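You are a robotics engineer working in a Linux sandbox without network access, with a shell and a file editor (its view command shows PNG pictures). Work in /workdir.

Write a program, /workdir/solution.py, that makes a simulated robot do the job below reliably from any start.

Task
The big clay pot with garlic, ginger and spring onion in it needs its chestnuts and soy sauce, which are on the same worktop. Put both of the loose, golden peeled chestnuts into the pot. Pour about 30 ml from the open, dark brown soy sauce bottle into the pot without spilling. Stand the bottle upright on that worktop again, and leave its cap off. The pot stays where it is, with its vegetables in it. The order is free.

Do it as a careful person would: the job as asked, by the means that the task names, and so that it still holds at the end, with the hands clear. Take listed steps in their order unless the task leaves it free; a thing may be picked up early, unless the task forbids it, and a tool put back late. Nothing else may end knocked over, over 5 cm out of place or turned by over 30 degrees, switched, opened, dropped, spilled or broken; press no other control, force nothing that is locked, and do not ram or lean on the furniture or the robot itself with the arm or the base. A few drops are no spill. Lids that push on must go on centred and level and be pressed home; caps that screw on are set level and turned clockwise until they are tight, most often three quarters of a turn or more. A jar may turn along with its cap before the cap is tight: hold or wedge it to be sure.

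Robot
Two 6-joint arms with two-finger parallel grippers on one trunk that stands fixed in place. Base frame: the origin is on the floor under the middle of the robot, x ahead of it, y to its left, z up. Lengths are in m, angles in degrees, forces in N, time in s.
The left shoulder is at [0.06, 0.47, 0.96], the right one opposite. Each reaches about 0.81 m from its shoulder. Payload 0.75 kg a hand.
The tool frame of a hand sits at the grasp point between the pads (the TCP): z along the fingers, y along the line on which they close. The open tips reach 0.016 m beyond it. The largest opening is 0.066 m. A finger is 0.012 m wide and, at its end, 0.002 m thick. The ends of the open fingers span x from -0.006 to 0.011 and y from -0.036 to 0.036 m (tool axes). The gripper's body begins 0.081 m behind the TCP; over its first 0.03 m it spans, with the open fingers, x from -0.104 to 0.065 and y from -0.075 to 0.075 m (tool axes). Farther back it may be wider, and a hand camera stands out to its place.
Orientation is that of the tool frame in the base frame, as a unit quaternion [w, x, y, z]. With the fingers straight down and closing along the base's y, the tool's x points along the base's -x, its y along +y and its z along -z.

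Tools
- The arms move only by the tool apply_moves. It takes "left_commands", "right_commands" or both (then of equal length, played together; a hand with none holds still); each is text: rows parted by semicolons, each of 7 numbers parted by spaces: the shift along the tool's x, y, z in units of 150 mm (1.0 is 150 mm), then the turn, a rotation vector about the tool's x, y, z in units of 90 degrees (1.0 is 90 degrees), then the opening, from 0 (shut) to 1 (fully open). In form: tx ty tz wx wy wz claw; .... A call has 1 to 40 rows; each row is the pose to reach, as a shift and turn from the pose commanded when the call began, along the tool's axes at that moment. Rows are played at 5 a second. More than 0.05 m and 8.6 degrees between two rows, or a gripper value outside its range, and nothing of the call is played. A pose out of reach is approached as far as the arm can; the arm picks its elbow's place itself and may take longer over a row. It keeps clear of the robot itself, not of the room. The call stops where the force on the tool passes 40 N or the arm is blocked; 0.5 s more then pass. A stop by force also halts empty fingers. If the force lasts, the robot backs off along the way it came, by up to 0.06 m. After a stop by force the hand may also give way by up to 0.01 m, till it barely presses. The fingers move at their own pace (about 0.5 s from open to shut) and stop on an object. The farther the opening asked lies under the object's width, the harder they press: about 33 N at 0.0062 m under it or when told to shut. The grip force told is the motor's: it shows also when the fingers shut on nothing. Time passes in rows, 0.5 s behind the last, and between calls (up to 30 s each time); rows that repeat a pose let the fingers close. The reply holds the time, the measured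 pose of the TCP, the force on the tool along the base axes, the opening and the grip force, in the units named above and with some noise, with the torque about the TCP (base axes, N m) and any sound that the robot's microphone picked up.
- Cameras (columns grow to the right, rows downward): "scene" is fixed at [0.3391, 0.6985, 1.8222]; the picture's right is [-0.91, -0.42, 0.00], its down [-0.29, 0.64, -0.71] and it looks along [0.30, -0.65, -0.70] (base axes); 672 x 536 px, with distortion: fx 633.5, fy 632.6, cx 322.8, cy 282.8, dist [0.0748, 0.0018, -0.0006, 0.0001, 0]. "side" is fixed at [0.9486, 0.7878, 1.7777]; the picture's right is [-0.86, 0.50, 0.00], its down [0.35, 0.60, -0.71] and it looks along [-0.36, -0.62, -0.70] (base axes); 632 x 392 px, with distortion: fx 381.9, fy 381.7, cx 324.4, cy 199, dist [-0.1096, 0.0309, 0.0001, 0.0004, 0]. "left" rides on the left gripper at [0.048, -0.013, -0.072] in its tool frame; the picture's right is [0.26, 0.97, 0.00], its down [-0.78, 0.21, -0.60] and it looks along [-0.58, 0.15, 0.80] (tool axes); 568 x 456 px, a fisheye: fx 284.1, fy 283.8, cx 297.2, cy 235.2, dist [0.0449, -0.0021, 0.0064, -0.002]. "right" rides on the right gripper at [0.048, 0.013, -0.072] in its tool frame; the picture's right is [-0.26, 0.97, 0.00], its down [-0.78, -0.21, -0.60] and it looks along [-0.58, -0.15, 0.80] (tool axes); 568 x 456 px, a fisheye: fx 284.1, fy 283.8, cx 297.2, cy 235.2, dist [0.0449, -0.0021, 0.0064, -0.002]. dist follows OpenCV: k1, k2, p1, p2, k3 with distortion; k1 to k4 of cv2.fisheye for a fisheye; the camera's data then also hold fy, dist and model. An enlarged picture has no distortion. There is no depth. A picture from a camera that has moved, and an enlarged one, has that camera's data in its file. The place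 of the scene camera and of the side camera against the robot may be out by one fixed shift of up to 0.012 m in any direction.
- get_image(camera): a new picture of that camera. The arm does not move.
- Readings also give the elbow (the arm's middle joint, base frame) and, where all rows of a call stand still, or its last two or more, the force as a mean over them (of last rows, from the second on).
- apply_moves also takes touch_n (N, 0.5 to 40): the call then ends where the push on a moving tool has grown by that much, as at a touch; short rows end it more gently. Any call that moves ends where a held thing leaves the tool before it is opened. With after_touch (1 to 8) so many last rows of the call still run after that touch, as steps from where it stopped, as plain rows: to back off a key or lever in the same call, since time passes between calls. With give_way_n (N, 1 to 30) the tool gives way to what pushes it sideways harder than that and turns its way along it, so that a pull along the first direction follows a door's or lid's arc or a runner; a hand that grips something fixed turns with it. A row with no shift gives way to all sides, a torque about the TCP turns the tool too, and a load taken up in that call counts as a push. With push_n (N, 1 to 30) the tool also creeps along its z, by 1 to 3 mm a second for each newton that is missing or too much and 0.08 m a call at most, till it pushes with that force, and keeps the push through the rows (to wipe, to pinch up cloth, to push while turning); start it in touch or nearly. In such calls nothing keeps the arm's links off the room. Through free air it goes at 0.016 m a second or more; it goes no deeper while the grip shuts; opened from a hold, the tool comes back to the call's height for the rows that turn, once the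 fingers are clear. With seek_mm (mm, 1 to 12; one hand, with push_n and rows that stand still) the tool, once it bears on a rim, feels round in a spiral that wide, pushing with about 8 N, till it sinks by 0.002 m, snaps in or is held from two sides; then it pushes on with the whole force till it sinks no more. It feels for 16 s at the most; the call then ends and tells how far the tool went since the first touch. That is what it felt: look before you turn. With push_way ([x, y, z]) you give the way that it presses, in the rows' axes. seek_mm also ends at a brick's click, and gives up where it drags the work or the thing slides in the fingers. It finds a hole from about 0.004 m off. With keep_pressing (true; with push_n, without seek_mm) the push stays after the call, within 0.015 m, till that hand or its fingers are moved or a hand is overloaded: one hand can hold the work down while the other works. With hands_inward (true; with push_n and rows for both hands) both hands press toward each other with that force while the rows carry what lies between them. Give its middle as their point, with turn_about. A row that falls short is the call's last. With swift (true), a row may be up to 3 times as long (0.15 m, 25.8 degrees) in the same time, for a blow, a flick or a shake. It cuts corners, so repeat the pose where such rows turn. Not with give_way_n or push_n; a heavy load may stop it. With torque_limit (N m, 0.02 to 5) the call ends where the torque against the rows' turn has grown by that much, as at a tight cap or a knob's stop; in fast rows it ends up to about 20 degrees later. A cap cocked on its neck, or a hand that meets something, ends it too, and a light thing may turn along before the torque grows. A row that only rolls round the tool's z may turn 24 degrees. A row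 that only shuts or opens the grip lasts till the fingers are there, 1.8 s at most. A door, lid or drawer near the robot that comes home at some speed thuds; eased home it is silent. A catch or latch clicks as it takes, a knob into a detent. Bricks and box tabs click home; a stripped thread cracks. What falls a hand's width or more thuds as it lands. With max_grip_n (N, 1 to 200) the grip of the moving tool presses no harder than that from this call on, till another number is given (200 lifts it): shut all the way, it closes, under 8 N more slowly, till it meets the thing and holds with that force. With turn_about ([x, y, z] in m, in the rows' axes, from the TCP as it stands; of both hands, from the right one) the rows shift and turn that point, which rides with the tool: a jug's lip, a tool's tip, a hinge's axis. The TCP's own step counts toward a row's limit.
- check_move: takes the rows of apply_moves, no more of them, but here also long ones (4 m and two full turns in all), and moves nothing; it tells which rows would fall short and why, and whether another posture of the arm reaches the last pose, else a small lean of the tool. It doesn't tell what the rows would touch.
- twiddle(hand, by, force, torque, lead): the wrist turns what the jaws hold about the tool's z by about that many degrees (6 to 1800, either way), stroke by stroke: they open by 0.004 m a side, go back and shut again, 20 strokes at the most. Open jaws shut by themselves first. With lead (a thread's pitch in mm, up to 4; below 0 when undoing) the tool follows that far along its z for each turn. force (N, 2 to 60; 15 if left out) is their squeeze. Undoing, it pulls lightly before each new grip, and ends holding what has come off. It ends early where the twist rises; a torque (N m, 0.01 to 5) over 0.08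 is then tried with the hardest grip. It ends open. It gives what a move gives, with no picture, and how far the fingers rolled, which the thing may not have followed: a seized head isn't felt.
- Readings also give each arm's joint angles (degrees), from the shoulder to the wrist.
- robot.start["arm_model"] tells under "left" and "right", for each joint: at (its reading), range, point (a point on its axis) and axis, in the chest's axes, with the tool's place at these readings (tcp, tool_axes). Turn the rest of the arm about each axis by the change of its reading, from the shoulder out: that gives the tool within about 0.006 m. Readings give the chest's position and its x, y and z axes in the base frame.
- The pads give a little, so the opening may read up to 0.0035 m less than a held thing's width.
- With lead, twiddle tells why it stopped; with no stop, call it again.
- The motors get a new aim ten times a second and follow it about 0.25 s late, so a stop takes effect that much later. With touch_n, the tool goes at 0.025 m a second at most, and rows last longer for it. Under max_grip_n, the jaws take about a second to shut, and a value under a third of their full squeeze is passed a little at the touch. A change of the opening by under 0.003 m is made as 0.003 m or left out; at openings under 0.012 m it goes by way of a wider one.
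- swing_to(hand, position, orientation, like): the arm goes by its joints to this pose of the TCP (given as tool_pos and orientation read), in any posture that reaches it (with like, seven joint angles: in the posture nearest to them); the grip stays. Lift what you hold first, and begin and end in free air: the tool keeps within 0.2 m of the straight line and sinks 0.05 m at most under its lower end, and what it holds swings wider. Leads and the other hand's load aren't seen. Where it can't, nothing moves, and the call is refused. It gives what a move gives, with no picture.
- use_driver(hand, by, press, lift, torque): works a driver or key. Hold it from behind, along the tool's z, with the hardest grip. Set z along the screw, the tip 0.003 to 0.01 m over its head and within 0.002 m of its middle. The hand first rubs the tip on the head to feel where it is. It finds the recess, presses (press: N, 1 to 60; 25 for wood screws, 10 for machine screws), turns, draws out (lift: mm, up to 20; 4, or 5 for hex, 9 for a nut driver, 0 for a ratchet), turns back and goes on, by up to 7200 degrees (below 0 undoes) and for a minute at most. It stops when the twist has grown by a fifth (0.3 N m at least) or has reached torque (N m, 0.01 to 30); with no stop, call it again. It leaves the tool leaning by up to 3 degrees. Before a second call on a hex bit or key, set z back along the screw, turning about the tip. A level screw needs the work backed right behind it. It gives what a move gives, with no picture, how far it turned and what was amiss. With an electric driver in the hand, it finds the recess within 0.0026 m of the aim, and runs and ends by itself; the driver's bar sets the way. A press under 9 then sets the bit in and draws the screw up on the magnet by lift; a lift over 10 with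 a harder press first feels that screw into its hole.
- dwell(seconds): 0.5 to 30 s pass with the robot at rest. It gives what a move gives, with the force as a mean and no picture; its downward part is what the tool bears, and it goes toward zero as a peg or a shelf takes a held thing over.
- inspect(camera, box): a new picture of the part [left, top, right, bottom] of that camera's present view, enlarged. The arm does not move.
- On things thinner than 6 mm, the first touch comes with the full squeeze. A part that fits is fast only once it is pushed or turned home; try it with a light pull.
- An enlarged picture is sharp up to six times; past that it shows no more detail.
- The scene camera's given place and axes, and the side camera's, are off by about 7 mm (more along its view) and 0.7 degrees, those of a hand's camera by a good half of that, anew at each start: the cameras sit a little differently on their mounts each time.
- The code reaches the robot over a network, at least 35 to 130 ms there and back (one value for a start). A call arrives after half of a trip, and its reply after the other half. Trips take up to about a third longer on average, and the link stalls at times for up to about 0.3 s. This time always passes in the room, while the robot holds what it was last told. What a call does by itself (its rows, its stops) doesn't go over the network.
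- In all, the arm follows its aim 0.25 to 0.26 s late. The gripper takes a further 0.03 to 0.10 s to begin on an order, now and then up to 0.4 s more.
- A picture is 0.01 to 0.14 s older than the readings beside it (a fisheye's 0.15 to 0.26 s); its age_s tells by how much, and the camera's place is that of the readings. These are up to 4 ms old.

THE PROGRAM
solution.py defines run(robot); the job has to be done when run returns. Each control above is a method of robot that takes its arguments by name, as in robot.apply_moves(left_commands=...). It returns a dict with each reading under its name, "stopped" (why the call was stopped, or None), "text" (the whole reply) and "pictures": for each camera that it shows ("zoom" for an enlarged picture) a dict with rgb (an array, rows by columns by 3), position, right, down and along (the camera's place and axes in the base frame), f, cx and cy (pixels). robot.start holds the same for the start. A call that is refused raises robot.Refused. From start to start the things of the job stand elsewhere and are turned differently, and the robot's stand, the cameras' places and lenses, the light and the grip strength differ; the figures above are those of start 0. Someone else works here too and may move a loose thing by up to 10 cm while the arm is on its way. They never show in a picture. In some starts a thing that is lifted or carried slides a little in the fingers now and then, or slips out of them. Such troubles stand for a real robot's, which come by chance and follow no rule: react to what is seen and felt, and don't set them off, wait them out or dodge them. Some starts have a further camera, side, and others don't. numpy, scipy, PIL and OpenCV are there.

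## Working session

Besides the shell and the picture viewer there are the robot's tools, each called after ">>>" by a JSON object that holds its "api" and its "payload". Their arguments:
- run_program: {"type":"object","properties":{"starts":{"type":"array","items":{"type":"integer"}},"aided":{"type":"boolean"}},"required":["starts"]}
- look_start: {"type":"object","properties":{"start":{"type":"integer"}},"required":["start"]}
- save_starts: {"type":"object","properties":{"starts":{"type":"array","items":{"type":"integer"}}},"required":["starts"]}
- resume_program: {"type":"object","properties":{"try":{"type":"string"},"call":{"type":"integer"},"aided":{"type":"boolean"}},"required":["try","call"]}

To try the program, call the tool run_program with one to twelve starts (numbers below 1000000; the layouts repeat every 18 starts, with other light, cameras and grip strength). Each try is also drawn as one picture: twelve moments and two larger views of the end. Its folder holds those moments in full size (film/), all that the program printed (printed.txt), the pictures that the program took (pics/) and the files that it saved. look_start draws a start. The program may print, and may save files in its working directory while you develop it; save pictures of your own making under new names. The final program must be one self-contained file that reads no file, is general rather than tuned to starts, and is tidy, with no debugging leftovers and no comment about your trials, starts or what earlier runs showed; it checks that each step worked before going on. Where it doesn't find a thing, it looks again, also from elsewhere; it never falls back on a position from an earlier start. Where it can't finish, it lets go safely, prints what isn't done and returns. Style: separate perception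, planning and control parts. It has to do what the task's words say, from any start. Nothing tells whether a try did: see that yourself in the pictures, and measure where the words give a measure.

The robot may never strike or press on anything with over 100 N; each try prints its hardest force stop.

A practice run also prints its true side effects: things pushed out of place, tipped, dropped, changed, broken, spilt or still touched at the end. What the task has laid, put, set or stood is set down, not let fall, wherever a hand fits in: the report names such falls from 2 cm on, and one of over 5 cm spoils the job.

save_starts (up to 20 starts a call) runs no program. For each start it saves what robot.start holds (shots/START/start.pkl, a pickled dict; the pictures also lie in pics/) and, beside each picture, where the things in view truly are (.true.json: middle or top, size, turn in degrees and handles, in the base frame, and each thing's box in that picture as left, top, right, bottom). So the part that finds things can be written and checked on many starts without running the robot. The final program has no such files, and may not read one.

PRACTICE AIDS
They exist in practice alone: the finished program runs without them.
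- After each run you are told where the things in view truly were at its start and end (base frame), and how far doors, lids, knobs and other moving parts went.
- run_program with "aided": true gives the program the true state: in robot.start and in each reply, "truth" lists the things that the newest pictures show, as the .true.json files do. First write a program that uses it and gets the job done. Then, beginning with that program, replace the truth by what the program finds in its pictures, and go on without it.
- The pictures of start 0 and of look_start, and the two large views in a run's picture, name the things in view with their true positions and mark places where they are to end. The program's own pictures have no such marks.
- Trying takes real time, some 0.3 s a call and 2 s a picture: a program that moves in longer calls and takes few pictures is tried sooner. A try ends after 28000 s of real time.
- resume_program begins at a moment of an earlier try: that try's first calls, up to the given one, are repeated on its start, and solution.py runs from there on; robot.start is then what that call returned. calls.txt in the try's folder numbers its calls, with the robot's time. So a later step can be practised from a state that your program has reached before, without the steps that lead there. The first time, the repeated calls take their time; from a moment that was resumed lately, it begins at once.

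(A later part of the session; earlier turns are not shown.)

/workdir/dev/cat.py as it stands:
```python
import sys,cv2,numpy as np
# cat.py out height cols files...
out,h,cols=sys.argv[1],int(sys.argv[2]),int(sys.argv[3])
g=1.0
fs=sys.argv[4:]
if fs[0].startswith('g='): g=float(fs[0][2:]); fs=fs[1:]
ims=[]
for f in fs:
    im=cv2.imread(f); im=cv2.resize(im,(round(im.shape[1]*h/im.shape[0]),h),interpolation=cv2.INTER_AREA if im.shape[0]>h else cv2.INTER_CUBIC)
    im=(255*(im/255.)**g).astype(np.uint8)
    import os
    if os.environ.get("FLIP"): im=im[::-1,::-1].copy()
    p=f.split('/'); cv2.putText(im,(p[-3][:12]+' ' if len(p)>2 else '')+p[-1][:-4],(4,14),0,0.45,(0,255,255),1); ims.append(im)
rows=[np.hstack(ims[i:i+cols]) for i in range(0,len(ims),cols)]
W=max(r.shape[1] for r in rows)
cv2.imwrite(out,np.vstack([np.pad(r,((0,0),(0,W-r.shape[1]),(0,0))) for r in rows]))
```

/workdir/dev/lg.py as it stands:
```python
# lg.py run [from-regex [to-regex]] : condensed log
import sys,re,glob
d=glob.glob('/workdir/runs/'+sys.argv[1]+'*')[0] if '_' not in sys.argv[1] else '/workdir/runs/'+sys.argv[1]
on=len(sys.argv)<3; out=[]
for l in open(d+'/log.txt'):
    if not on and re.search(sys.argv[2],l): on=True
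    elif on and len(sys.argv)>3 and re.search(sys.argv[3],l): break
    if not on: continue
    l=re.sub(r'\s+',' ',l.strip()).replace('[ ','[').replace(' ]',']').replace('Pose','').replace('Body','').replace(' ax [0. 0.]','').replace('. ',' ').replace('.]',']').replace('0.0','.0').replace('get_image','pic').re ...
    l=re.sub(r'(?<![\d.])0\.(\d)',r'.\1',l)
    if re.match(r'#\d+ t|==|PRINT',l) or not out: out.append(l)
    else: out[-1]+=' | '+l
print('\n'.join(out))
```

```bash
cd /workdir && python3 dev/lg.py 013 | sed -E 's/ F \[[^]]*\]//; s/ q \[[^]]*\]//' | cut -c1-230 | sed -n '1,135p'
```

```text
find_pot (([.614 -.0751 .9048] ax [0 .1]), .8857) (.6s) | find_pot (([.6149 -.054 .9238] ax [.5 -.1]), .9266)
== survey left 22
#1 t3.6 l n9 ([.4299 .3234 1.2692] y-21 p61) err [-1 3 -1] [-.4 .6 -.2] w .0659 g0 | #2 pic left [(N, [.569, .232, .921], 10), (clay pot, [.62, -.08, .965], 0), (N, [.637, .15, .921], 11), (B, [.661, -.32, 1.004], 0)] | mount_erro
#3 t5.8 l n1 ([.4315 .3214 1.2699] y-21 p60) err [1 1 -0] [-.3 .1 -.1] w .0 g26 | #4 pic left | find_pot (([.6199 -.0621 .8902] ax [.8 -1.7]), .7942) (.8s) | level left ([.6271 -.0778 .9063]) tilt [-1.7 -.8 0] in tool [-126.4 -289
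== pick left [.5794 .2297 .9173]
#5 t9.8 l n10 ([.5434 .2491 1.0464] y-24 p70) err [2 2 5] [-.4 -.1 -.1] w .0659 g0 | #6 pic left | mount_error ([-.0037 .0023 .0065], .9159) (.5s) | #7 pic left | find_nuts ([.6417 .1432 .9173], [.5759 .2265 .9173])
== take left [.5759 .2265 .9173] axes(y-25 p70) (.11, .06, .03)
#8 t12.2 l n4 ([.5396 .2435 1.0276] y-25 p70) err [2 2 1] [-.3 .2 -0] w .056 g0
#9 t13.1 l n1 ([.5388 .2428 1.0274] y-25 p70) err [-0 2 -3] [-.1 .7 .2] w .056 g0
#10 t13.9 l n1 ([.5415 .2416 1.0377] y-25 p70) err [-0 1 -1] [-.2 .5 -.1] w .056 g0
#11 t14.8 l n1 ([.5403 .242 1.0259] y-25 p70) err [0 -1 -2] [-.2 .8 -.1] w .056 g0 | #12 pic left | nut_blob Blob([.0915 .0963] True) | locate_nut ([.574 .2267 .9184], .0178, .0406)
#13 t16.7 l n5 ([.5539 .2359 .9933] y-25 p69) err [0 -1 5] [-.3 .2 .2] w .056 g0
#14 t17.6 l n1 ([.5546 .2365 .9853] y-25 p70) err [1 -1 4] [-.4 -.2 .1] w .056 g0 | #15 pic left | nut_blob Blob([.12 .1256] True) | locate_nut ([.5731 .2265 .9199], .0177, .2538)
#16 t19.3 l n4 ([.5609 .2334 .955] y-25 p71) err [-1 2 0] [-.3 .4 .1] w .056 g0
#17 t20.1 l n1 ([.5622 .2328 .9552] y-25 p70) err [-1 3 -4] [-.2 .7 .1] w .056 g0
#18 t21.0 l n1 ([.5636 .2305 .9622] y-25 p70) err [-0 3 -4] [-.2 .6 .2] w .056 g0
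#19 t21.8 l n1 ([.5642 .2298 .9604] y-25 p70) err [2 1 -1] [-.3 .3 .1] w .056 g0 | #20 pic left | nut_blob Blob([.1473 .1546] True) | locate_nut ([.5728 .2263 .9202], .0177, .3725)
#21 t23.8 l n5 ([.5689 .2275 .9334] y-25 p70) err [-0 2 1] [-.3 .6 .1] w .056 g0
#22 t24.6 l n1 ([.5705 .227 .9302] y-24 p70) err [-1 2 0] [-.5 .8 .1] w .056 g0 | #23 pic left | nut_blob Blob([.1884 .2006] True) | locate_nut ([.5726 .2257 .9203], .0177, .6607)
#24 t27.3 l n1 ([.5726 .2253 .9306] y-26 p70) err [1 -0 0] [0 .4 .1] w .034 g12
#25 t29.9 l n10 ([.5814 .2245 1.0894] y-25 p64) err [5 -2 -28] [.1 2.8 -.1] w .034 g12
== survey right 22
#26 t32.4 r n9 ([.4276 -.322 1.2713] y21 p61) err [-3 -2 1] [.3 .6 -0] w .0659 g0 | #27 pic right [(N, [.579, .23, 1.082], 15)] | mount_error ([-.0018 .0022 .0021], .6747)
#28 t34.3 r n1 ([.4293 -.3208 1.2723] y22 p60) err [-2 -1 2] [.2 .1 -.1] w .0 g25 | #29 pic right [(N, [.579, .231, 1.083], 15)] | find_pot (([.6292 -.0984 .9076] ax [0 1.1]), .7912) (1.0s) | level right ([.6294 -.0885 .9126]) til
== hand_over left right
#30 t40.5 r n18 ([.5166 -.1958 1.2306] y81 p5) err [-2 2 2] [-.6 .5 -.4] w .056 g0
#31 t44.3 l n16 ([.5412 -.0285 1.2027] y-64 p6) err [2 -0 -5] [-1 .2 .4] w .034 g12
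#32 t45.1 l n1 ([.542 -.0298 1.2004] y-64 p5) err [4 -2 -11] [-1.3 -0 -0] w .034 g12
#33 t46.0 l n1 ([.5417 -.0301 1.1985] y-64 p6) err [8 -6 -25] [-2 -.4 -.6] w .034 g12
== take right [.5467 -.0516 1.2038] axes(y80 p5) (.13, .07, .035)
#34 t46.9 r n1 ([.5239 -.1928 1.2198] y80 p5) err [-0 -1 4] [-.1 .7 -1] w .056 g0
#35 t47.8 r n1 ([.5231 -.1901 1.2174] y80 p5) err [1 -2 2] [.2 .6 -.9] w .056 g0 | #36 pic right [(N, [.545, -.031, 1.197], 74)] | nut_blob Blob([.0744 .0781] True) | locate_nut ([.5397 -.0482 1.1937], .0169, .0068)
#37 t5.0 r n7 ([.5255 -.1275 1.1974] y80 p5) err [0 -2 -4] [-.1 .5 -.1] w .056 g0
#38 t50.9 r n1 ([.5259 -.1267 1.204] y80 p5) err [1 -1 -3] [-.3 .4 .1] w .056 g0 | #39 pic right | nut_blob Blob([.1006 .1021] False) | locate_nut ([.5409 -.0345 1.1969], .0176, .77)
#40 t53.0 r n6 ([.5315 -.0794 1.2025] y80 p5) err [-1 -1 -4] [-.1 .7 0] w .056 g0 | #41 pic right [(N, [.544, -.031, 1.197], 74)] | nut_blob Blob([.1326 .1371] False) | locate_nut ([.5412 -.0313 1.1982], .0179, 1.165)
#42 t54.9 r n5 ([.5393 -.0409 1.1995] y80 p5) err [-1 -0 -6] [-.3 1 .2] w .056 g0
#43 t55.7 r n1 ([.5409 -.0407 1.2001] y80 p5) err [1 1 -7] [-0 1.2 .2] w .056 g0
#44 t56.7 r n1 ([.5409 -.0406 1.1994] y80 p5) err [3 3 -11] [.1 1.3 .3] w .056 g0
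#45 t57.6 r n1 ([.5394 -.0408 1.1987] y80 p5) err [5 5 -16] [-.2 1.6 .7] w .056 g0 | #46 pic right [(N, [.544, -.031, 1.198], 74)] | nut_blob Blob([.1726 .1893] False) | locate_nut ([.5393 -.0332 1.1986], .0175, 1.3783)
#47 t60.1 r n1 ([.5382 -.0401 1.1982] y81 p5) err [3 6 -16] [-.4 1.6 .8] w .0353 g12
#48 t61.2 l n1 ([.5396 -.0294 1.2003] y-64 p6) err [6 -5 -24] [-2.1 .1 -.8] w .0521 g0
#49 t63.2 l n7 ([.511 .0305 1.2084] y-64 p6) err [8 -8 -22] [-2.2 .3 -.5] w .0521 g0
#50 t67.5 l n18 ([.4381 .3159 1.2589] y-23 p62) err [7 -4 -11] [.3 1.5 .1] w .0521 g0
== lay_down right
#52 t71.9 r n13 ([.4701 -.1955 1.1797] y33 p49) err [7 4 -13] [.2 1.6 -.2] w .0353 g12 | #53 pic right [(N, [.479, -.192, 1.168], 115)] | find_pot (([.6267 -.0827 .9129] ax [-.6 -.3]), .6191) (.9s) | level right ([.6222 -.0849 .90
#54 t75.6 r n9 ([.6149 -.1181 1.0547] y32 p53) err [-1 1 -4] [.3 .3 -.4] w .0353 g12
#55 t76.5 r n1 ([.6167 -.1184 1.0589] y32 p53) err [-0 1 -5] [.5 .6 -.4] w .0353 g12 | #56 pic right [(N, [.628, -.116, 1.048], 119)] | refind_pot (([.6195 -.0764 .91] ax [-.1 -.2]), .4197) | plan_nut_release (([.6496 -.0974 .9525
#57 t78.9 r n7 ([.6406 -.1032 .9962] y33 p52) err [-1 1 -1] [.2 .5 -.1] w .0353 g12
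#58 t81.2 r n8 ([.6508 -.0976 .9606] y32 p53) err [0 0 7] [.1 -.3 -.1] w .0353 g12
#59 t83.4 r n4 ([.651 -.0978 .9509] y32 p54) err [2 -0 6] [.3 -.3 -.1] w .034 g11
#60 t84.9 r n1 ([.6508 -.0981 .9555] y32 p54) err [2 -0 10] [.2 -.6 -.2] w .0502 g0
#61 t89.6 r n20 ([.4622 -.1942 1.1747] y34 p49) err [5 4 -14] [.5 2 -.4] w .0502 g0
== survey left 22
#62 t92.8 l n1 ([.4343 .319 1.2656] y-22 p61) err [3 -1 -4] [-0 .9 .1] w .0 g15 | #63 pic left [(N, [.658, -.107, .938], 62)] | find_pot (([.6284 -.0801 .9052] ax [-.1 .1]), .791) (.9s) | level left ([.6273 -.079 .9037]) tilt [-1.
== pick left [.6466 .147 .9147]
#64 t97.2 l n12 ([.5949 .2012 1.0281] y-43 p55) err [1 4 5] [-.5 .2 -.1] w .0659 g0 | #65 pic left | find_nuts ([.6417 .1422 .9147])
== take left [.6417 .1422 .9147] axes(y-44 p55) (.11, .06, .03)
#66 t99.4 l n4 ([.5933 .1878 1.0102] y-44 p55) err [1 2 -0] [-.4 .3 -.1] w .0549 g0
#67 t100.3 l n1 ([.5919 .1882 1.0089] y-45 p56) err [-0 2 -7] [.1 .9 -0] w .0549 g0
#68 t101.1 l n1 ([.5936 .1879 1.0184] y-44 p55) err [-1 0 -9] [.2 1 .3] w .0549 g0
#69 t102.0 l n1 ([.5943 .188 1.0175] y-44 p55) err [1 -1 -7] [.1 1.1 .1] w .0549 g0 | #70 pic left | nut_blob Blob([.0734 .0773] True) | locate_nut ([.644 .1407 .9124], .0152, .0773)
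#71 t104.0 l n6 ([.6142 .1706 .9745] y-43 p55) err [-1 3 -4] [-.1 1.1 0] w .0549 g0
#72 t104.9 l n1 ([.6155 .1676 .9722] y-44 p55) err [-2 3 -4] [-.2 1 .2] w .0549 g0 | #73 pic left | nut_blob Blob([.0993 .1066] True) | locate_nut ([.6414 .1417 .9166], .0148, .5044)
#74 t106.6 l n4 ([.6263 .1564 .9519] y-44 p55) err [-1 3 -4] [-.1 1 .3] w .0549 g0 | #75 pic left | nut_blob Blob([.1211 .1292] True) | locate_nut ([.641 .1422 .9169], .0148, .4474)
#76 t108.3 l n4 ([.6383 .1458 .9292] y-44 p55) err [-1 3 -2] [-.2 .8 .3] w .0549 g0 | #77 pic left | nut_blob Blob([.1548 .1674] True) | locate_nut ([.6388 .1437 .9196], .0143, .5541)
#78 t110.8 l n1 ([.6398 .1457 .9287] y-43 p55) err [1 3 -2] [-.3 .6 .4] w .0287 g12
#79 t113.5 l n10 ([.639 .1442 1.0814] y-29 p42) err [4 -2 -33] [-.2 3.4 .3] w .0287 g13 | plan_nut_release (([.5891 -.0778 .9444] y-46 p30), [-.0325 -.0048 0], -.01) | plan_nut_release (([.6204 -.0548 .9525] y37 p54), [.0018 .0328
== hand_over left right
#80 t117.3 r n14 ([.5102 -.1929 1.223] y80 p6) err [-1 0 -2] [.1 .7 -.1] w .056 g0
#81 t121.2 l n15 ([.5479 -.034 1.1733] y-64 p8) err [8 -5 -31] [-2.7 0 -.7] w .0287 g13
#82 t123.0 l n5 ([.5401 -.0317 1.2018] y-64 p5) err [8 -9 -34] [-3 .1 -.7] w .0287 g13
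== take right [.5375 -.0485 1.2062] axes(y80 p5) (.13, .07, .035)
#83 t123.8 r n1 ([.5135 -.189 1.22] y80 p5) err [-1 -2 -3] [-.2 1.1 -0] w .056 g0
#84 t124.7 r n1 ([.5146 -.1859 1.2227] y80 p5) err [1 -1 -1] [-0 .6 -.1] w .056 g0
#85 t125.5 r n1 ([.5144 -.1859 1.2159] y80 p5) err [3 0 -5] [0 .5 .4] w .056 g0
#86 t126.4 r n1 ([.5143 -.1861 1.215] y80 p6) err [5 1 -15] [.1 1 1.5] w .056 g0 | #87 pic right [(N, [.543, -.032, 1.204], 83)] | nut_blob Blob([.064 .0682] False) | locate_nut ([.539 -.037 1.1993], .0154, .0674)
#88 t128.8 r n7 ([.519 -.1189 1.222] y80 p5) err [-1 -1 -2] [-.1 .8 0] w .056 g0
#89 t129.6 r n1 ([.5246 -.1165 1.2143] y80 p5) err [-1 -2 3] [-.1 .4 -1] w .056 g0
#90 t130.5 r n1 ([.5251 -.116 1.2092] y80 p5) err [-1 -1 4] [-.1 .2 -.9] w .056 g0 | #91 pic right [(N, [.542, -.032, 1.207], 83)] | nut_blob Blob([.0913 .0973] False) | locate_nut ([.5358 -.0434 1.2025], .0148, 1.4475)
#92 t132.2 r n4 ([.5285 -.0878 1.2021] y80 p5) err [-0 -1 -3] [-.3 .6 -.1] w .056 g0
#93 t133.0 r n1 ([.5301 -.088 1.2029] y80 p6) err [2 -1 -9] [0 1.1 .6] w .056 g0
#94 t133.9 r n1 ([.5295 -.0877 1.2102] y80 p5) err [5 0 -13] [.2 1.2 1.1] w .056 g0
#95 t134.8 r n1 ([.5293 -.0877 1.2093] y80 p5) err [7 1 -13] [.4 1.1 .8] w .056 g0 | #96 pic right [(N, [.542, -.032, 1.209], 83)] | nut_blob Blob([.1061 .118] False) | locate_nut ([.5344 -.0457 1.2037], .0145, 2.0341)
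#97 t136.7 r n5 ([.5258 -.0585 1.2152] y80 p5) err [0 -1 -5] [0 .7 -.2] w .056 g0
#98 t137.9 r n1 ([.532 -.0556 1.2074] y80 p5) err [-0 -0 -4] [-0 .8 -.1] w .056 g0 | #99 pic right [(N, [.541, -.032, 1.21], 83)] | nut_blob Blob([.1307 .1474] False) | locate_nut ([.5349 -.0402 1.2058], .0149, 2.5333)
#100 t141.4 r n1 ([.5328 -.0551 1.2068] y80 p5) err [1 0 -5] [-0 .8 -.1] w .0006 g0
PRINT chestnut: the fingers missed it
== withdraw left
== withdraw right | plan_nut_release (([.5891 -.0778 .9444] y-46 p30), [-.0325 -.0048 0], -.01) | plan_nut_release (([.6204 -.0548 .9525] y37 p54), [.0018 .0328 0], .024)
== hand_over left right
#101 t143.7 r n7 ([.5188 -.1899 1.2083] y80 p6) err [8 3 -17] [-.2 1.4 1.3] w .0559 g0
#102 t144.6 l n1 ([.5378 -.0316 1.2019] y-64 p5) err [-2 -3 -3] [.1 .3 .6] w .0285 g12
#103 t145.4 l n1 ([.5414 -.0286 1.1993] y-64 p5) err [-0 -3 -8] [-.4 .2 .4] w .0285 g13
#104 t146.3 l n1 ([.5414 -.0276 1.2068] y-64 p6) err [3 -2 -10] [-1.1 -.2 -0] w .0285 g13
== take right [.5388 -.0444 1.2112] axes(y80 p5) (.13, .07, .035)
#105 t147.7 r n4 ([.5163 -.1843 1.2194] y80 p5) err [10 2 -23] [-.5 1.5 2.2] w .0559 g0
#106 t148.6 r n1 ([.5152 -.1826 1.2244] y80 p5) err [10 2 -25] [-.3 1.3 2.4] w .0559 g0 | #107 pic right [(N, [.544, -.028, 1.207], 83)] | nut_blob Blob([.0638 .0696] False) | locate_nut ([.5397 -.0343 1.2034], .0157, .0583)
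#108 t150.9 r n7 ([.5141 -.1151 1.2347] y80 p4) err [-1 0 -3] [-.1 .6 -0] w .0559 g0
#109 t152.3 r n4 ([.5262 -.1134 1.2135] y80 p5) err [-1 0 -2] [-0 .9 -.4] w .0559 g0 | #110 pic right [(N, [.543, -.029, 1.208], 83)] | nut_blob Blob([.0916 .097] False) | locate_nut ([.5394 -.0332 1.2059], .0156, .9185)
#111 t154.2 r n5 ([.5313 -.0804 1.2116] y80 p5) err [-1 -2 -3] [-.3 .7 -.1] w .0559 g0
#112 t155.1 r n1 ([.5326 -.0776 1.2112] y80 p5) err [0 -2 -4] [-0 .8 0] w .0559 g0 | #113 pic right | nut_blob Blob([.1128 .1251] False) | locate_nut ([.5388 -.0334 1.2061], .0155, .9907)
#114 t157.0 r n5 ([.537 -.0436 1.2086] y80 p5) err [0 -1 -5] [.1 .8 -0] w .0559 g0 | #115 pic right | nut_blob Blob([.1423 .1627] False) | locate_nut ([.5387 -.032 1.2069], .0156, 1.2158)
#116 t159.7 r n1 ([.5364 -.0424 1.209] y80 p5) err [-0 0 -5] [.1 .7 .2] w .0298 g12
#117 t160.7 l n1 ([.5409 -.0286 1.2071] y-64 p5) err [2 -3 -10] [-.7 -0 .1] w .0465 g0
#118 t162.7 l n7 ([.516 .029 1.2021] y-64 p7) err [8 -8 -23] [-2.1 0 -.6] w .0465 g0
#119 t167.0 l n18 ([.438 .3146 1.2565] y-23 p62) err [7 -5 -14] [.3 1.9 0] w .0465 g0
== lay_down right
#121 t171.5 r n13 ([.4645 -.1921 1.1764] y34 p48) err [7 6 -13] [.1 1.5 -.5] w .0298 g12 | #122 pic right [(N, [.473, -.188, 1.161], 155)] | find_pot (([.6207 -.0841 .9078] ax [.2 -.1]), .6293) (.9s) | level right ([.622 -.085 .90
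#123 t175.3 r n9 ([.5908 -.0792 1.0554] y36 p53) err [3 -1 -3] [.4 .5 .1] w .0298 g12
#124 t176.1 r n1 ([.5907 -.0781 1.0459] y36 p54) err [5 0 -15] [.6 1.7 .1] w .0298 g12
#125 t176.9 r n1 ([.5892 -.0768 1.0427] y37 p54) err [6 2 -31] [.5 3.1 -.1] w .0298 g13 | #126 pic right [(N, [.598, -.075, 1.028], 160)] | refind_pot (([.6196 -.0776 .9106] ax [-.4 .1]), .4563) | level right ([.6175 -.0768 .9099]
#127 t179.2 r n6 ([.6017 -.0572 1.0186] y38 p50) err [1 -2 -5] [.3 1.4 .1] w .0298 g12
#128 t180.7 r n4 ([.6061 -.053 .9938] y37 p51) err [-0 -3 -5] [.3 .7 -.3] w .0298 g12
#129 t182.9 r n8 ([.6168 -.0455 .9543] y37 p53) err [1 -1 -4] [.5 .3 -.2] w .0298 g13
#130 t184.5 r n1 ([.6172 -.0451 .9533] y37 p52) err [2 -1 -5] [.5 .2 -.2] w .046 g0
#131 t189.1 r n20 ([.4574 -.1876 1.1752] y35 p49) err [3 4 -15] [.1 2.1 -.5] w .046 g0
== survey left 22
#132 t192.2 l n1 ([.4359 .3169 1.2607] y-22 p61) err [5 -3 -9] [-.2 1.3 .1] w .0 g12 | #133 pic left [(N, [.658, -.112, .936], 41), (N, [.634, -.041, .937], 171)] | find_pot (([.6272 -.0797 .9033] ax [-.1 -.2]), .8073) (.7s) | lev
== survey right 22
#134 t195.4 r n7 ([.4309 -.3188 1.2667] y22 p60) err [0 1 -3] [.2 .4 -.5] w .004 g0 | #135 pic right | find_pot (([.6233 -.091 .9069] ax [.7 .2]), .787) (.8s) | level right ([.6301 -.0896 .9113]) tilt [.9 .1 -0] in tool [-91.9 139
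== survey right 22
#136 t197.3 r n1 ([.4319 -.3185 1.2674] y22 p60) err [1 2 -3] [.2 .1 -.4] w .0 g10 | #137 pic right | find_pot (([.6269 -.0899 .9095] ax [.2 .1]), .7782) (.8s) | level right ([.6292 -.0888 .9113]) tilt [1.1 -.2 0] in tool [-92.5 1
#138 t202.7 r n7 ([.4653 -.1994 1.1846] y33 p48) err [2 1 -7] [.6 1.2 -.1] w .0 g9 | #139 pic right | find_pot (([.6281 -.0804 .9128] ax [-.7 -.5]), .7033) (.6s) | level right ([.623 -.0844 .9078]) tilt [.5 .5 -0] in tool [-20.1 1
== gauge right ([.6679 -.329 .9119])
#140 t205.9 r n9 ([.5927 -.3439 1.1522] y13 p60) err [-2 2 0] [-0 .1 -.2] w .0659 g0 | #141 pic right | mount_error ([-.0026 .0036 .0017], .7001) | #142 pic right | refind_bottle (([.6606 -.3236 .9097] ax [-.1 .9]), .748) (1.2s) |
#144 t209.1 r n1 ([.5998 -.3343 1.1524] y14 p58) err [-2 -3 2] [.4 .1 .2] w .0659 g0 | #145 pic right | mount_error ([-.0019 .0027 .0014], .6495) | #146 pic right | refind_bottle (([.6603 -.3163 .9105] ax [0 -.1]), .7481) (1.3s) |
#148 t212.4 r n1 ([.5758 -.3393 1.1406] y14 p66) err [3 -0 -10] [.2 1 -.1] w .0659 g0 | #149 pic right | mount_error ([-.0033 .003 .0019], .5905) | #150 pic right | refind_bottle (([.6608 -.3186 .9107] ax [-.2 .3]), .7418) (1.1s) 
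== serve right ([.6593 -.3167 .9103]) 151.3122 3.0
#152 t217.4 l n11 ([.4819 .0594 1.1816] y-44 p46) err [-1 2 -3] [-.3 1.3 .4] w .0659 g0 | #153 pic left | find_pot (([.629 -.0854 .9089] ax [-1.2 -.6]), .8148) (.8s) | level left ([.6205 -.0895 .9064]) tilt [-2.3 .6 0] in tool [-1
#154 t220.6 l n8 ([.4326 .0965 1.105] y-45 p33) err [3 -5 -16] [-.3 1.9 .2] w .0659 g0 | #155 pic left | refind_pot (([.6161 -.09 .9061] ax [-.2 -.1]), .7946) | level left ([.6153 -.0903 .9056]) tilt [-2.4 .8 0] in tool [-40.4 0 2
== grasp right ([.6593 -.3167 .9103]) | plan_bottle_grasp (0, 15)
#156 t223.4 r n8 ([.5673 -.3399 1.0367] y14 p47) err [3 1 -15] [.3 2.2 -.2] w .0659 g0 | #157 pic right | refind_bottle (([.6597 -.3126 .9123] ax [-.4 -.6]), .7133) (.9s) | level right ([.6577 -.3156 .91]) tilt [1 1.2 -0] in tool 
#158 t227.3 r n11 ([.5756 -.338 1.0098] y15 p13) err [1 2 5] [-.2 .1 -.3] w .0659 g0
#159 t228.8 r n4 ([.5768 -.3393 .9911] y14 p14) err [2 -1 6] [.2 -.6 -.2] w .0659 g0
#160 t229.7 r n1 ([.5758 -.3383 .9875] y14 p15) err [1 -3 3] [.2 -.4 -.3] w .0659 g0
```

```bash
cd /workdir && cat dev/t8.py dev/lib.py; ls runs/013_start0 runs/013_start0/pics | head -30; ls runs; nproc; free -g
```

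```text
exec(open('/workdir/dev/lib.py').read())
out=[]
for d,lo,hi,pot,spot in (('012_start4',138,177,[.618,.019,.905],[.64,-.02,1.09]),('013_start0',213,250,[.6153,-.0903,.9056],[.60,-.125,1.09])):
    fs=[f for f in sorted(glob.glob(f'runs/{d}/pics/*zoom.png')) if lo<=int(f.split('/')[-1][:3])<=hi]
    cams=[loadpic(f) for f in fs]; W=StreamWatch(cams[0],Body(np.array(pot),UP),np.array(spot))
    past=[]; rows=[]; vis=[]
    for c in cams:
        red=log_colour(c,1.2)[...,0]
        if past:
            ref=cv2.erode(np.min(past[-2:],0),np.ones((5,5),np.uint8))
            ch=red-ref-np.median((red-past[-1])[W.window])
            rows.append([int(((ch<-t)&W.window).sum()*W.pixel_area*10)/10 for t in (.06,.1,.15,.25)])
            v=np.clip(200+ch*900,0,255).astype(np.uint8); v[~W.window]//=2; vis.append(cv2.resize(v[::-1,::-1],(400,400)))
        past.append(red)
    print(d,c.size,W.pixel_area); print(np.array(rows).T); out.append(np.hstack(vis[-4:]))
cv2.imwrite('dev/v.png',np.vstack(out))
import sys,glob,pickle,time,json,re
exec(''.join(open(f).read() for f in sorted(glob.glob('/workdir/src/[0-3]*.py'))))
np.set_printoptions(suppress=True,linewidth=200,precision=4)
def loadpic(f):
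    p=json.load(open(f[:-4]+'.json')); p['rgb']=cv2.imread(f)[...,::-1].copy(); return Camera(p)
def draw(cam,pts,scale=1):
    im=cam.rgb.copy()
    for u in cam.project(pts): cv2.circle(im,(int(round(u[0])),int(round(u[1]))),1,(0,255,0),-1)
    return im[::-1,::-1]
runs/013_start0:
calls.txt
film
film.png
log.txt
pics
printed.txt
solution.py

runs/013_start0/pics:
000_left.json
000_left.png
000_right.json
000_right.png
000_scene.json
000_scene.png
000_side.json
000_side.png
002_left.json
002_left.png
005_left.json
005_left.png
007_left.json
007_left.png
008_left.json
008_left.png
014_left.json
014_left.png
018_left.json
018_left.png
002_start0
003_start0
003_start4
004_start0
005_start0
006_start0
007_start0
008_start0
008_start4
009_start0
009_start1
009_start2
009_start3
009_start5
009_start8
010_start1
011_start20
011_start21
011_start23
011_start26
011_start29
011_start32
011_start34
011_start35
011_start36
012_start4
013_start0
2
               total        used        free      shared  buff/cache   available
Mem:               3           0           3           0           0           3
Swap:              0           0           0
```

```bash
cd /workdir && python3 dev/lg.py 013 '^== serve' | sed -E 's/ F \[[^]]*\]//' | cut -c1-250 | sed -n '8,100p'
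```

```text
#160 t229.7 r n1 ([.5758 -.3383 .9875] y14 p15) err [1 -3 3] [.2 -.4 -.3] w .0659 g0 q [14 11 121 0 -28 -2]
#161 t230.6 r n1 ([.574 -.335 .9848] y14 p16) err [-1 -2 -5] [.3 .8 -.3] w .0659 g0 q [15 11 121 2 -27 -2] | #162 pic right | refind_bottle (([.656 -.3066 .9088] ax [.8 -1.2]), .7539) (1.0s) | level right ([.6579 -.3093 .9111]) tilt [-.2 .4 -0] in to
#163 t233.3 r n5 ([.6138 -.3205 .9957] y15 p14) err [-2 -2 -1] [.1 .3 -.4] w .0659 g0 q [15 17 111 0 -24 0]
#164 t234.2 r n1 ([.6155 -.3202 .9921] y15 p15) err [-2 -1 -0] [.1 .2 -.6] w .0659 g0 q [15 17 111 0 -24 0] | #165 pic right | refind_bottle (([.6587 -.3108 .911] ax [-0 .2]), .737) (1.0s) | level right ([.6587 -.3104 .9112]) tilt [-0 .4 -0] in tool 
#166 t237.2 r n6 ([.6637 -.3069 .9894] y15 p15) err [-2 1 -2] [-0 .1 -.6] w .0659 g0 q [15 25 98 0 -19 0]
#167 t238.1 r n1 ([.6645 -.3079 .988] y15 p16) err [-2 2 -6] [.1 .9 -.4] w .0659 g0 q [15 25 98 1 -18 -1]
#168 t238.9 r n1 ([.6656 -.3105 .9883] y15 p16) err [0 1 -12] [-.2 1.8 -.5] w .0659 g0 q [15 25 98 -1 -17 1]
#169 t239.8 r n1 ([.666 -.3108 .9898] y15 p15) err [3 -2 -17] [.4 2.1 -.2] w .0659 g0 q [15 25 98 0 -18 0] | #170 pic right | refind_bottle (([.6577 -.3114 .9119] ax [.1 .2]), .5635) | level right ([.658 -.311 .9124]) tilt [.2 .3 -0] in tool [2 1.7 -
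#171 t241.8 r n1 ([.6656 -.3082 .9917] y15 p15) err [2 0 -15] [-.2 1.7 -.4] w .0488 g33 q [15 25 98 -1 -18 1]
== lift right (([.658 -.311 .9124]), ([.6656 -.3082 .9917] y15 p15), ([.6633 -.3087 1.0076] y15 p13), 0, 15)
#172 t244.1 r n8 ([.6653 -.3092 1.0266] y15 p17) err [2 -1 -40] [0 3.9 -.3] w .0488 g33 q [15 22 94 -1 -9 1] T2.22
#173 t247.2 r n12 ([.6734 -.3058 1.151] y15 p30) err [10 2 -41] [.2 4 -.2] w .0488 g33 q [15 21 63 0 36 0] T15.29 | #174 pic right [(B, [.671, -.31, 1.165], 15)] | refind_held (([.0807 .0009 .0108] [-.968 -.001 -.252]), .5818) (1.0s)
== pour right left 151.3122 3.0
#175 t252.4 r n17 ([.6416 -.22 1.1369] y4 p17) err [9 3 -32] [-1.7 2.4 -.9] w .0488 g33 q [31 20 75 -65 30 12] T55.34 | #176 pic right [(B, [.634, -.216, 1.142], 56)] | refind_held (([.0787 -0 .0117] [-.966 .004 -.258]), .5953) (.8s)
#177 t255.7 r n8 ([.6384 -.2223 1.0995] y5 p17) err [4 4 -20] [-1.7 .9 -.8] w .0488 g33 q [31 20 82 -76 25 6] T73.54
#178 t257.4 r n4 ([.6395 -.2252 1.0999] y5 p17) err [0 2 -8] [-.7 .1 -.2] w .0488 g33 q [30 20 82 -77 25 7] T73.02
#179 t258.8 r n4 ([.6417 -.2256 1.0865] y4 p18) err [-1 -1 -9] [-.7 .5 -.1] w .0488 g33 q [30 21 82 -76 26 6] T73.60 | #180 pic right [(B, [.634, -.222, 1.089], 74)] | refind_held (([.0795 .0003 .0111] [-.967 0 -.253]), .5626) (.9s) | #181 pic left |
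#183 t261.4 r n1 ([.642 -.2251 1.0859] y4 p18) err [-1 -1 -10] [-.8 .5 -.2] w .0488 g33 q [31 21 82 -76 26 2] T77.28
#184 t262.2 r n1 ([.642 -.2251 1.0854] y4 p18) err [-1 -1 -10] [-1 .6 -.1] w .0488 g33 q [31 21 82 -76 26 2] T77.66 | #185 inspect left [(B, [.634, -.222, 1.087], 78)] | dark_area -> .0
#186 t263.2 r n1 ([.6421 -.2249 1.0854] y4 p18) err [-1 -0 -10] [-1.1 .6 -.1] w .0488 g33 q [31 21 82 -76 26 1] T78.10 | #187 inspect left [(B, [.634, -.221, 1.087], 78)] | dark_area -> .0
#188 t264.3 r n1 ([.6422 -.2248 1.0855] y4 p18) err [-1 -0 -10] [-.9 .7 -.1] w .0488 g34 q [31 21 82 -76 26 1] T78.63 | #189 inspect left [(B, [.634, -.221, 1.087], 79)] | dark_area -> .0
#190 t265.4 r n1 ([.6423 -.2248 1.0855] y4 p18) err [-1 -0 -10] [-.9 .6 -.6] w .0488 g33 q [31 21 82 -76 26 0] T79.47 | #191 inspect left [(B, [.634, -.221, 1.087], 80)] | dark_area -> .0
#192 t266.5 r n1 ([.6423 -.2245 1.0849] y4 p19) err [-1 -0 -11] [-1.3 .5 -.5] w .0488 g33 q [31 21 82 -75 26 -2] T79.81 | #193 inspect left [(B, [.634, -.221, 1.086], 80)] | dark_area -> .0
#194 t267.5 r n1 ([.6429 -.2239 1.0858] y4 p18) err [0 1 -10] [-.9 .4 -.2] w .0488 g33 q [31 21 82 -76 26 -1] T8.05 | #195 inspect left | dark_area -> .7264
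#196 t268.6 r n1 ([.6431 -.2239 1.086] y4 p18) err [0 1 -10] [-1 .3 -.1] w .0488 g33 q [31 22 82 -76 26 -2] T80.40 | #197 inspect left [(B, [.635, -.221, 1.087], 81)] | dark_area -> .7264
#198 t269.6 r n1 ([.6432 -.2239 1.086] y4 p18) err [0 1 -10] [-.8 .2 -.1] w .0488 g33 q [30 22 82 -76 26 -2] T80.82 | #199 inspect left | dark_area -> .0
#200 t270.7 r n1 ([.6433 -.2242 1.0865] y4 p18) err [0 0 -9] [-.6 .2 -0] w .0488 g33 q [30 22 82 -77 26 -2] T81.30 | #201 inspect left | dark_area -> 3.3899
#202 t271.7 r n1 ([.643 -.2239 1.0858] y4 p18) err [0 1 -10] [-.9 .2 -.6] w .0488 g34 q [30 22 82 -76 26 -3] T82.21 | #203 inspect left [(B, [.635, -.221, 1.086], 82)] | dark_area -> .4843
#204 t272.8 r n1 ([.643 -.2239 1.0853] y4 p18) err [0 1 -11] [-1.1 .2 -.1] w .0488 g33 q [30 22 82 -76 26 -4] T82.15 | #205 inspect left | dark_area -> 1.9371
#206 t273.9 r n1 ([.6432 -.2239 1.0856] y4 p18) err [0 1 -10] [-1 .2 0] w .0488 g34 q [30 22 82 -76 26 -4] T82.56 | #207 inspect left [(B, [.635, -.221, 1.086], 83)] | dark_area -> 1.2107
#208 t275.0 r n1 ([.6434 -.224 1.0857] y4 p18) err [1 0 -10] [-.8 .2 0] w .0488 g33 q [30 22 82 -76 26 -4] T83.09 | #209 inspect left | dark_area -> .2421
#210 t276.1 r n1 ([.6435 -.224 1.0856] y4 p18) err [1 0 -10] [-.8 .3 .1] w .0488 g33 q [30 22 82 -77 26 -4] T83.53 | #211 inspect left [(B, [.635, -.221, 1.086], 84)] | dark_area -> .7264
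#212 t277.1 r n1 ([.6439 -.2242 1.0859] y4 p18) err [1 0 -10] [-.6 .2 .1] w .0488 g34 q [30 22 82 -77 26 -4] T83.99 | #213 inspect left | dark_area -> 6.7797
#214 t278.1 r n1 ([.6433 -.224 1.084] y4 p19) err [0 0 -12] [-1.2 .2 -.6] w .0488 g33 q [30 22 82 -76 26 -7] T84.97 | #215 inspect left [(B, [.635, -.221, 1.084], 85)] | dark_area -> 1.9371
#216 t279.2 r n1 ([.6436 -.2239 1.085] y4 p18) err [1 1 -11] [-1 .2 -.1] w .0488 g33 q [30 22 82 -76 26 -6] T84.97 | #217 inspect left [(B, [.635, -.221, 1.085], 85)] | dark_area -> 66.5865
#218 t280.2 r n1 ([.6436 -.2246 1.0843] y4 p18) err [1 -0 -11] [-1 .4 -.2] w .0488 g33 q [30 22 82 -76 26 -7] T85.53
#219 t281.2 r n1 ([.6436 -.2246 1.0842] y4 p18) err [1 -0 -12] [-1.1 .3 -.1] w .0488 g33 q [30 22 82 -76 26 -7] T85.70
#220 t282.0 r n1 ([.643 -.2243 1.0835] y4 p19) err [0 0 -12] [-1.2 .3 -.3] w .0488 g33 q [30 22 82 -76 26 -8] T86.27
#221 t283.0 r n1 ([.6432 -.2242 1.0838] y4 p18) err [0 0 -12] [-1.1 .3 -.6] w .0488 g33 q [30 22 82 -76 26 -9] T86.94 | #223 inspect left [(N, [.658, -.112, .936], 40), (N, [.645, -.033, .933], 127), (B, [.635, -.22, 1.083], 87)]
#224 t289.7 r n1 ([.6435 -.2239 1.084] y4 p18) err [1 1 -12] [-1.1 .4 -.8] w .0488 g33 q [30 22 82 -76 26 -1] T79.69 | #225 pic right [(N, [.658, -.112, .936], 39), (B, [.635, -.22, 1.085], 80)] | refind_held (([.0801 -.0001 .0107] [-.968 -.002 -.252
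== stand right (([.658 -.311 .9124]), ([.6656 -.3082 .9917] y15 p15), ([.6633 -.3087 1.0076] y15 p13), 0, 15)
#226 t293.6 r n10 ([.6481 -.2205 1.1186] y4 p20) err [6 2 -31] [-1.9 2.1 -1.3] w .0488 g33 q [30 22 74 -60 29 13] T50.20
#227 t297.5 r n16 ([.668 -.3067 1.1443] y16 p31) err [9 3 -39] [.1 3.9 -.3] w .0488 g33 q [15 20 65 1 36 -1] T16.33 | #228 pic right [(N, [.661, -.111, .933], 18), (N, [.646, -.033, .933], 127), (B, [.666, -.311, 1.159], 16)] | refind_held (([.079 .0
#229 t301.0 r n9 ([.6654 -.3094 1.0583] y15 p15) err [7 4 -32] [-.2 3.8 -.3] w .0488 g34 q [15 19 93 0 -7 0] T.13
#230 t303.2 r n8 ([.6607 -.3124 1.0413] y15 p12) err [1 1 -2] [-.5 .8 -.3] w .0488 g32 q [15 20 97 -1 -15 1] T2.96
#231 t305.1 r n6 ([.6643 -.3122 1.0059] y14 p15) err [-2 -1 -8] [.2 1.2 -.2] w .0488 g34 q [15 23 97 1 -15 -1] T.39
#232 t306.0 r n1 ([.6663 -.3111 1.0098] y15 p15) err [-2 -2 -10] [.2 1.5 -.3] w .0488 g33 q [15 23 96 0 -15 -1] T.37
#233 t308.0 r n7 ([.6703 -.3087 .9941] y15 p15) err [1 -1 -3] [.4 1.1 -.5] w .0488 g33 q [15 26 96 1 -18 -2] T.52
#234 t309.5 r n4 ([.6684 -.3091 .9922] y15 p14) err [2 -0 3] [.3 -.4 -.5] w .0488 g33 q [15 26 97 1 -20 -1] T1.40
#235 t311.2 r n5 ([.6683 -.3096 .9921] y15 p14) err [5 1 12] [.2 -1.8 -.2] w .0488 g33 q [15 26 98 1 -20 -1] T1.49
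#236 t312.2 r n1 ([.6664 -.3098 .9914] y15 p15) err [5 1 14] [-.1 -2.3 .1] w .0488 g33 q [15 25 98 0 -19 0] T.58 | #237 pic right [(B, [.661, -.321, 1.004], 0)]
#238 t314.3 r n1 ([.6664 -.3102 .9916] y15 p15) err [5 1 14] [.2 -2.2 .1] w .0659 g0 q [15 25 98 0 -19 -1]
#239 t316.9 r n9 ([.5792 -.3326 .9725] y15 p14) err [3 0 -20] [0 -1 .3] w .0659 g0 q [15 15 121 0 -32 0]
#240 t319.3 r n9 ([.5592 -.3371 1.0274] y15 p44) err [-4 -1 -27] [-0 -.8 .1] w .0659 g0 q [15 5 102 0 27 0]
== gauge right ([.658 -.311 .9124])
#241 t321.6 r n8 ([.5761 -.3334 1.1465] y15 p58) err [-9 -3 -6] [-.3 -2.8 .1] w .0659 g0 q [15 16 57 0 74 0] | #242 pic right [(B, [.662, -.321, 1.004], 0)] | mount_error ([-.0026 .003 .0018], .684) | #243 pic right | refind_bottle (([.6632 -.3271 .9
#245 t324.6 r n1 ([.5905 -.3343 1.1442] y15 p56) err [-12 -1 -6] [-.2 -2.1 .3] w .0659 g0 q [14 18 57 -1 71 0] | #246 pic right | mount_error ([-.0017 .0037 .0008], .6183) | #247 pic right | refind_bottle (([.6601 -.3175 .9107] ax [0 -.1]), .7184) (1
#249 t327.4 r n1 ([.5713 -.3396 1.1317] y14 p63) err [-2 1 -19] [-.1 -2.1 .3] w .0659 g0 q [14 18 56 -1 78 0] | #250 pic right | mount_error ([-.0032 .0033 .0022], .6434) | #251 pic right | refind_bottle (([.6608 -.3193 .9105] ax [-.1 .1]), .7208) (1
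PRINT about 36 ml of sauce poured
== park
== withdraw left
#253 t333.2 l n15 ([.3047 .4706 1.1513] y-172 p89) err [4 0 -7] [.2 1.1 .2] w .0659 g0 q [0 -18 91 2 108 1]
== withdraw right
#254 t336.1 r n11 ([.2956 -.4722 1.1335] y23 p87) err [-5 -2 -25] [-1.2 -2.9 .1] w .0659 g0 q [-1 -23 99 0 101 -1]
PRINT Done.
```

```bash
cd /workdir && sed -n '225,245p' runs/013_start0/calls.txt | cut -c1-260; ls -la --time-style=full-iso runs/011_start2*/printed.txt runs/011_start3*/printed.txt runs/009*/printed.txt; ls -la --time-style=full-iso runs/013_start0/pics | sed -n '4,10p'
```

```text
225 289.9 s get_image
226 293.6 s apply_moves
227 297.5 s apply_moves
228 297.7 s get_image
229 301.0 s apply_moves
230 303.2 s apply_moves
231 305.1 s apply_moves
232 306.0 s apply_moves
233 308.0 s apply_moves
234 309.5 s apply_moves
235 311.2 s apply_moves
236 312.2 s apply_moves
237 312.4 s get_image
238 314.3 s apply_moves
239 316.9 s apply_moves
240 319.3 s apply_moves
241 321.6 s apply_moves
242 321.7 s get_image
243 322.1 s get_image
244 323.4 s inspect
245 324.6 s apply_moves
-rw-r--r-- 1 agent agent 1157 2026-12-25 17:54:52.354387970 +0000 runs/009_start0/printed.txt
-rw-r--r-- 1 agent agent 1157 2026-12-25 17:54:52.190387970 +0000 runs/009_start1/printed.txt
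-rw-r--r-- 1 agent agent 1161 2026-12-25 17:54:48.690387970 +0000 runs/009_start2/printed.txt
-rw-r--r-- 1 agent agent 1161 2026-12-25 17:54:52.686387970 +0000 runs/009_start3/printed.txt
-rw-r--r-- 1 agent agent 1160 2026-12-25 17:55:17.854387970 +0000 runs/009_start5/printed.txt
-rw-r--r-- 1 agent agent 1158 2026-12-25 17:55:14.646387970 +0000 runs/009_start8/printed.txt
-rw-r--r-- 1 agent agent    0 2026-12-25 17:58:41.793327545 +0000 runs/011_start20/printed.txt
-rw-r--r-- 1 agent agent    0 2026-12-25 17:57:52.608635028 +0000 runs/011_start21/printed.txt
-rw-r--r-- 1 agent agent    0 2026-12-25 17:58:36.564336050 +0000 runs/011_start23/printed.txt
-rw-r--r-- 1 agent agent    0 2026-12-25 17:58:42.844975360 +0000 runs/011_start26/printed.txt
-rw-r--r-- 1 agent agent    0 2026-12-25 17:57:52.499933933 +0000 runs/011_start29/printed.txt
-rw-r--r-- 1 agent agent    0 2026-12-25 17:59:13.978569200 +0000 runs/011_start32/printed.txt
-rw-r--r-- 1 agent agent    0 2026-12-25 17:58:41.266009132 +0000 runs/011_start34/printed.txt
-rw-r--r-- 1 agent agent    0 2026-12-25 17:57:47.768204317 +0000 runs/011_start35/printed.txt
-rw-r--r-- 1 agent agent    0 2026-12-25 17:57:50.589671297 +0000 runs/011_start36/printed.txt
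-rw-r--r-- 1 agent agent    273 1970-01-01 00:00:00.000000000 +0000 000_left.json
-rw-r--r-- 1 agent agent 331838 1970-01-01 00:00:00.000000000 +0000 000_left.png
-rw-r--r-- 1 agent agent    276 1970-01-01 00:00:00.000000000 +0000 000_right.json
-rw-r--r-- 1 agent agent 382274 1970-01-01 00:00:00.000000000 +0000 000_right.png
-rw-r--r-- 1 agent agent    277 1970-01-01 00:00:00.000000000 +0000 000_scene.json
-rw-r--r-- 1 agent agent 502520 1970-01-01 00:00:00.000000000 +0000 000_scene.png
-rw-r--r-- 1 agent agent    273 1970-01-01 00:00:00.000000000 +0000 000_side.json
```

```bash
cd /workdir && ls runs/013_start0/pics | grep png | tr '\n' ' '; FLIP=1 python3 dev/cat.py dev/v.png 456 3 $(ls runs/013_start0/pics/*_{left,right}.png | awk -F/ '{n=substr($4,1,3)+0; if(n>=152 && n<=178) print}' | sort | head -6)
```

```text
000_left.png 000_right.png 000_scene.png 000_side.png 002_left.png 005_left.png 007_left.png 008_left.png 014_left.png 018_left.png 023_left.png 027_left.png 032_right.png 034_right.png 043_right.png 046_right.png 049_right.png 055_right.png 064_right.png 068_right.png 077_left.png 080_left.png 085_left.png 089_left.png 091_left.png 093_left.png 106_right.png 111_right.png 116_right.png 120_right.png 129_right.png 132_right.png 136_right.png 138_right.png 147_right.png 151_right.png 160_left.png 162_right.png 164_right.png 167_right.png 169_right.png 170_right.png 171_zoom.png 173_right.png 174_right.png 175_zoom.png 177_right.png 178_right.png 179_zoom.png 182_left.png 184_left.png 186_right.png 192_right.png 195_right.png 201_right.png 205_right.png 208_right.png 212_right.png 213_left.png 214_zoom.png 217_zoom.png 219_zoom.png 221_zoom.png 223_zoom.png 226_zoom.png 228_zoom.png 230_zoom.png 232_zoom.png 234_zoom.png 236_zoom.png 238_zoom.png 240_zoom.png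 242_zoom.png 244_zoom.png 246_zoom.png 248_zoom.png 250_zoom.png 257_zoom.png 259_right.png 263_right.png 272_right.png 278_right.png 279_right.png 280_zoom.png 282_right.png 283_right.png 284_zoom.png 286_right.png 287_right.png 288_zoom.png 
```

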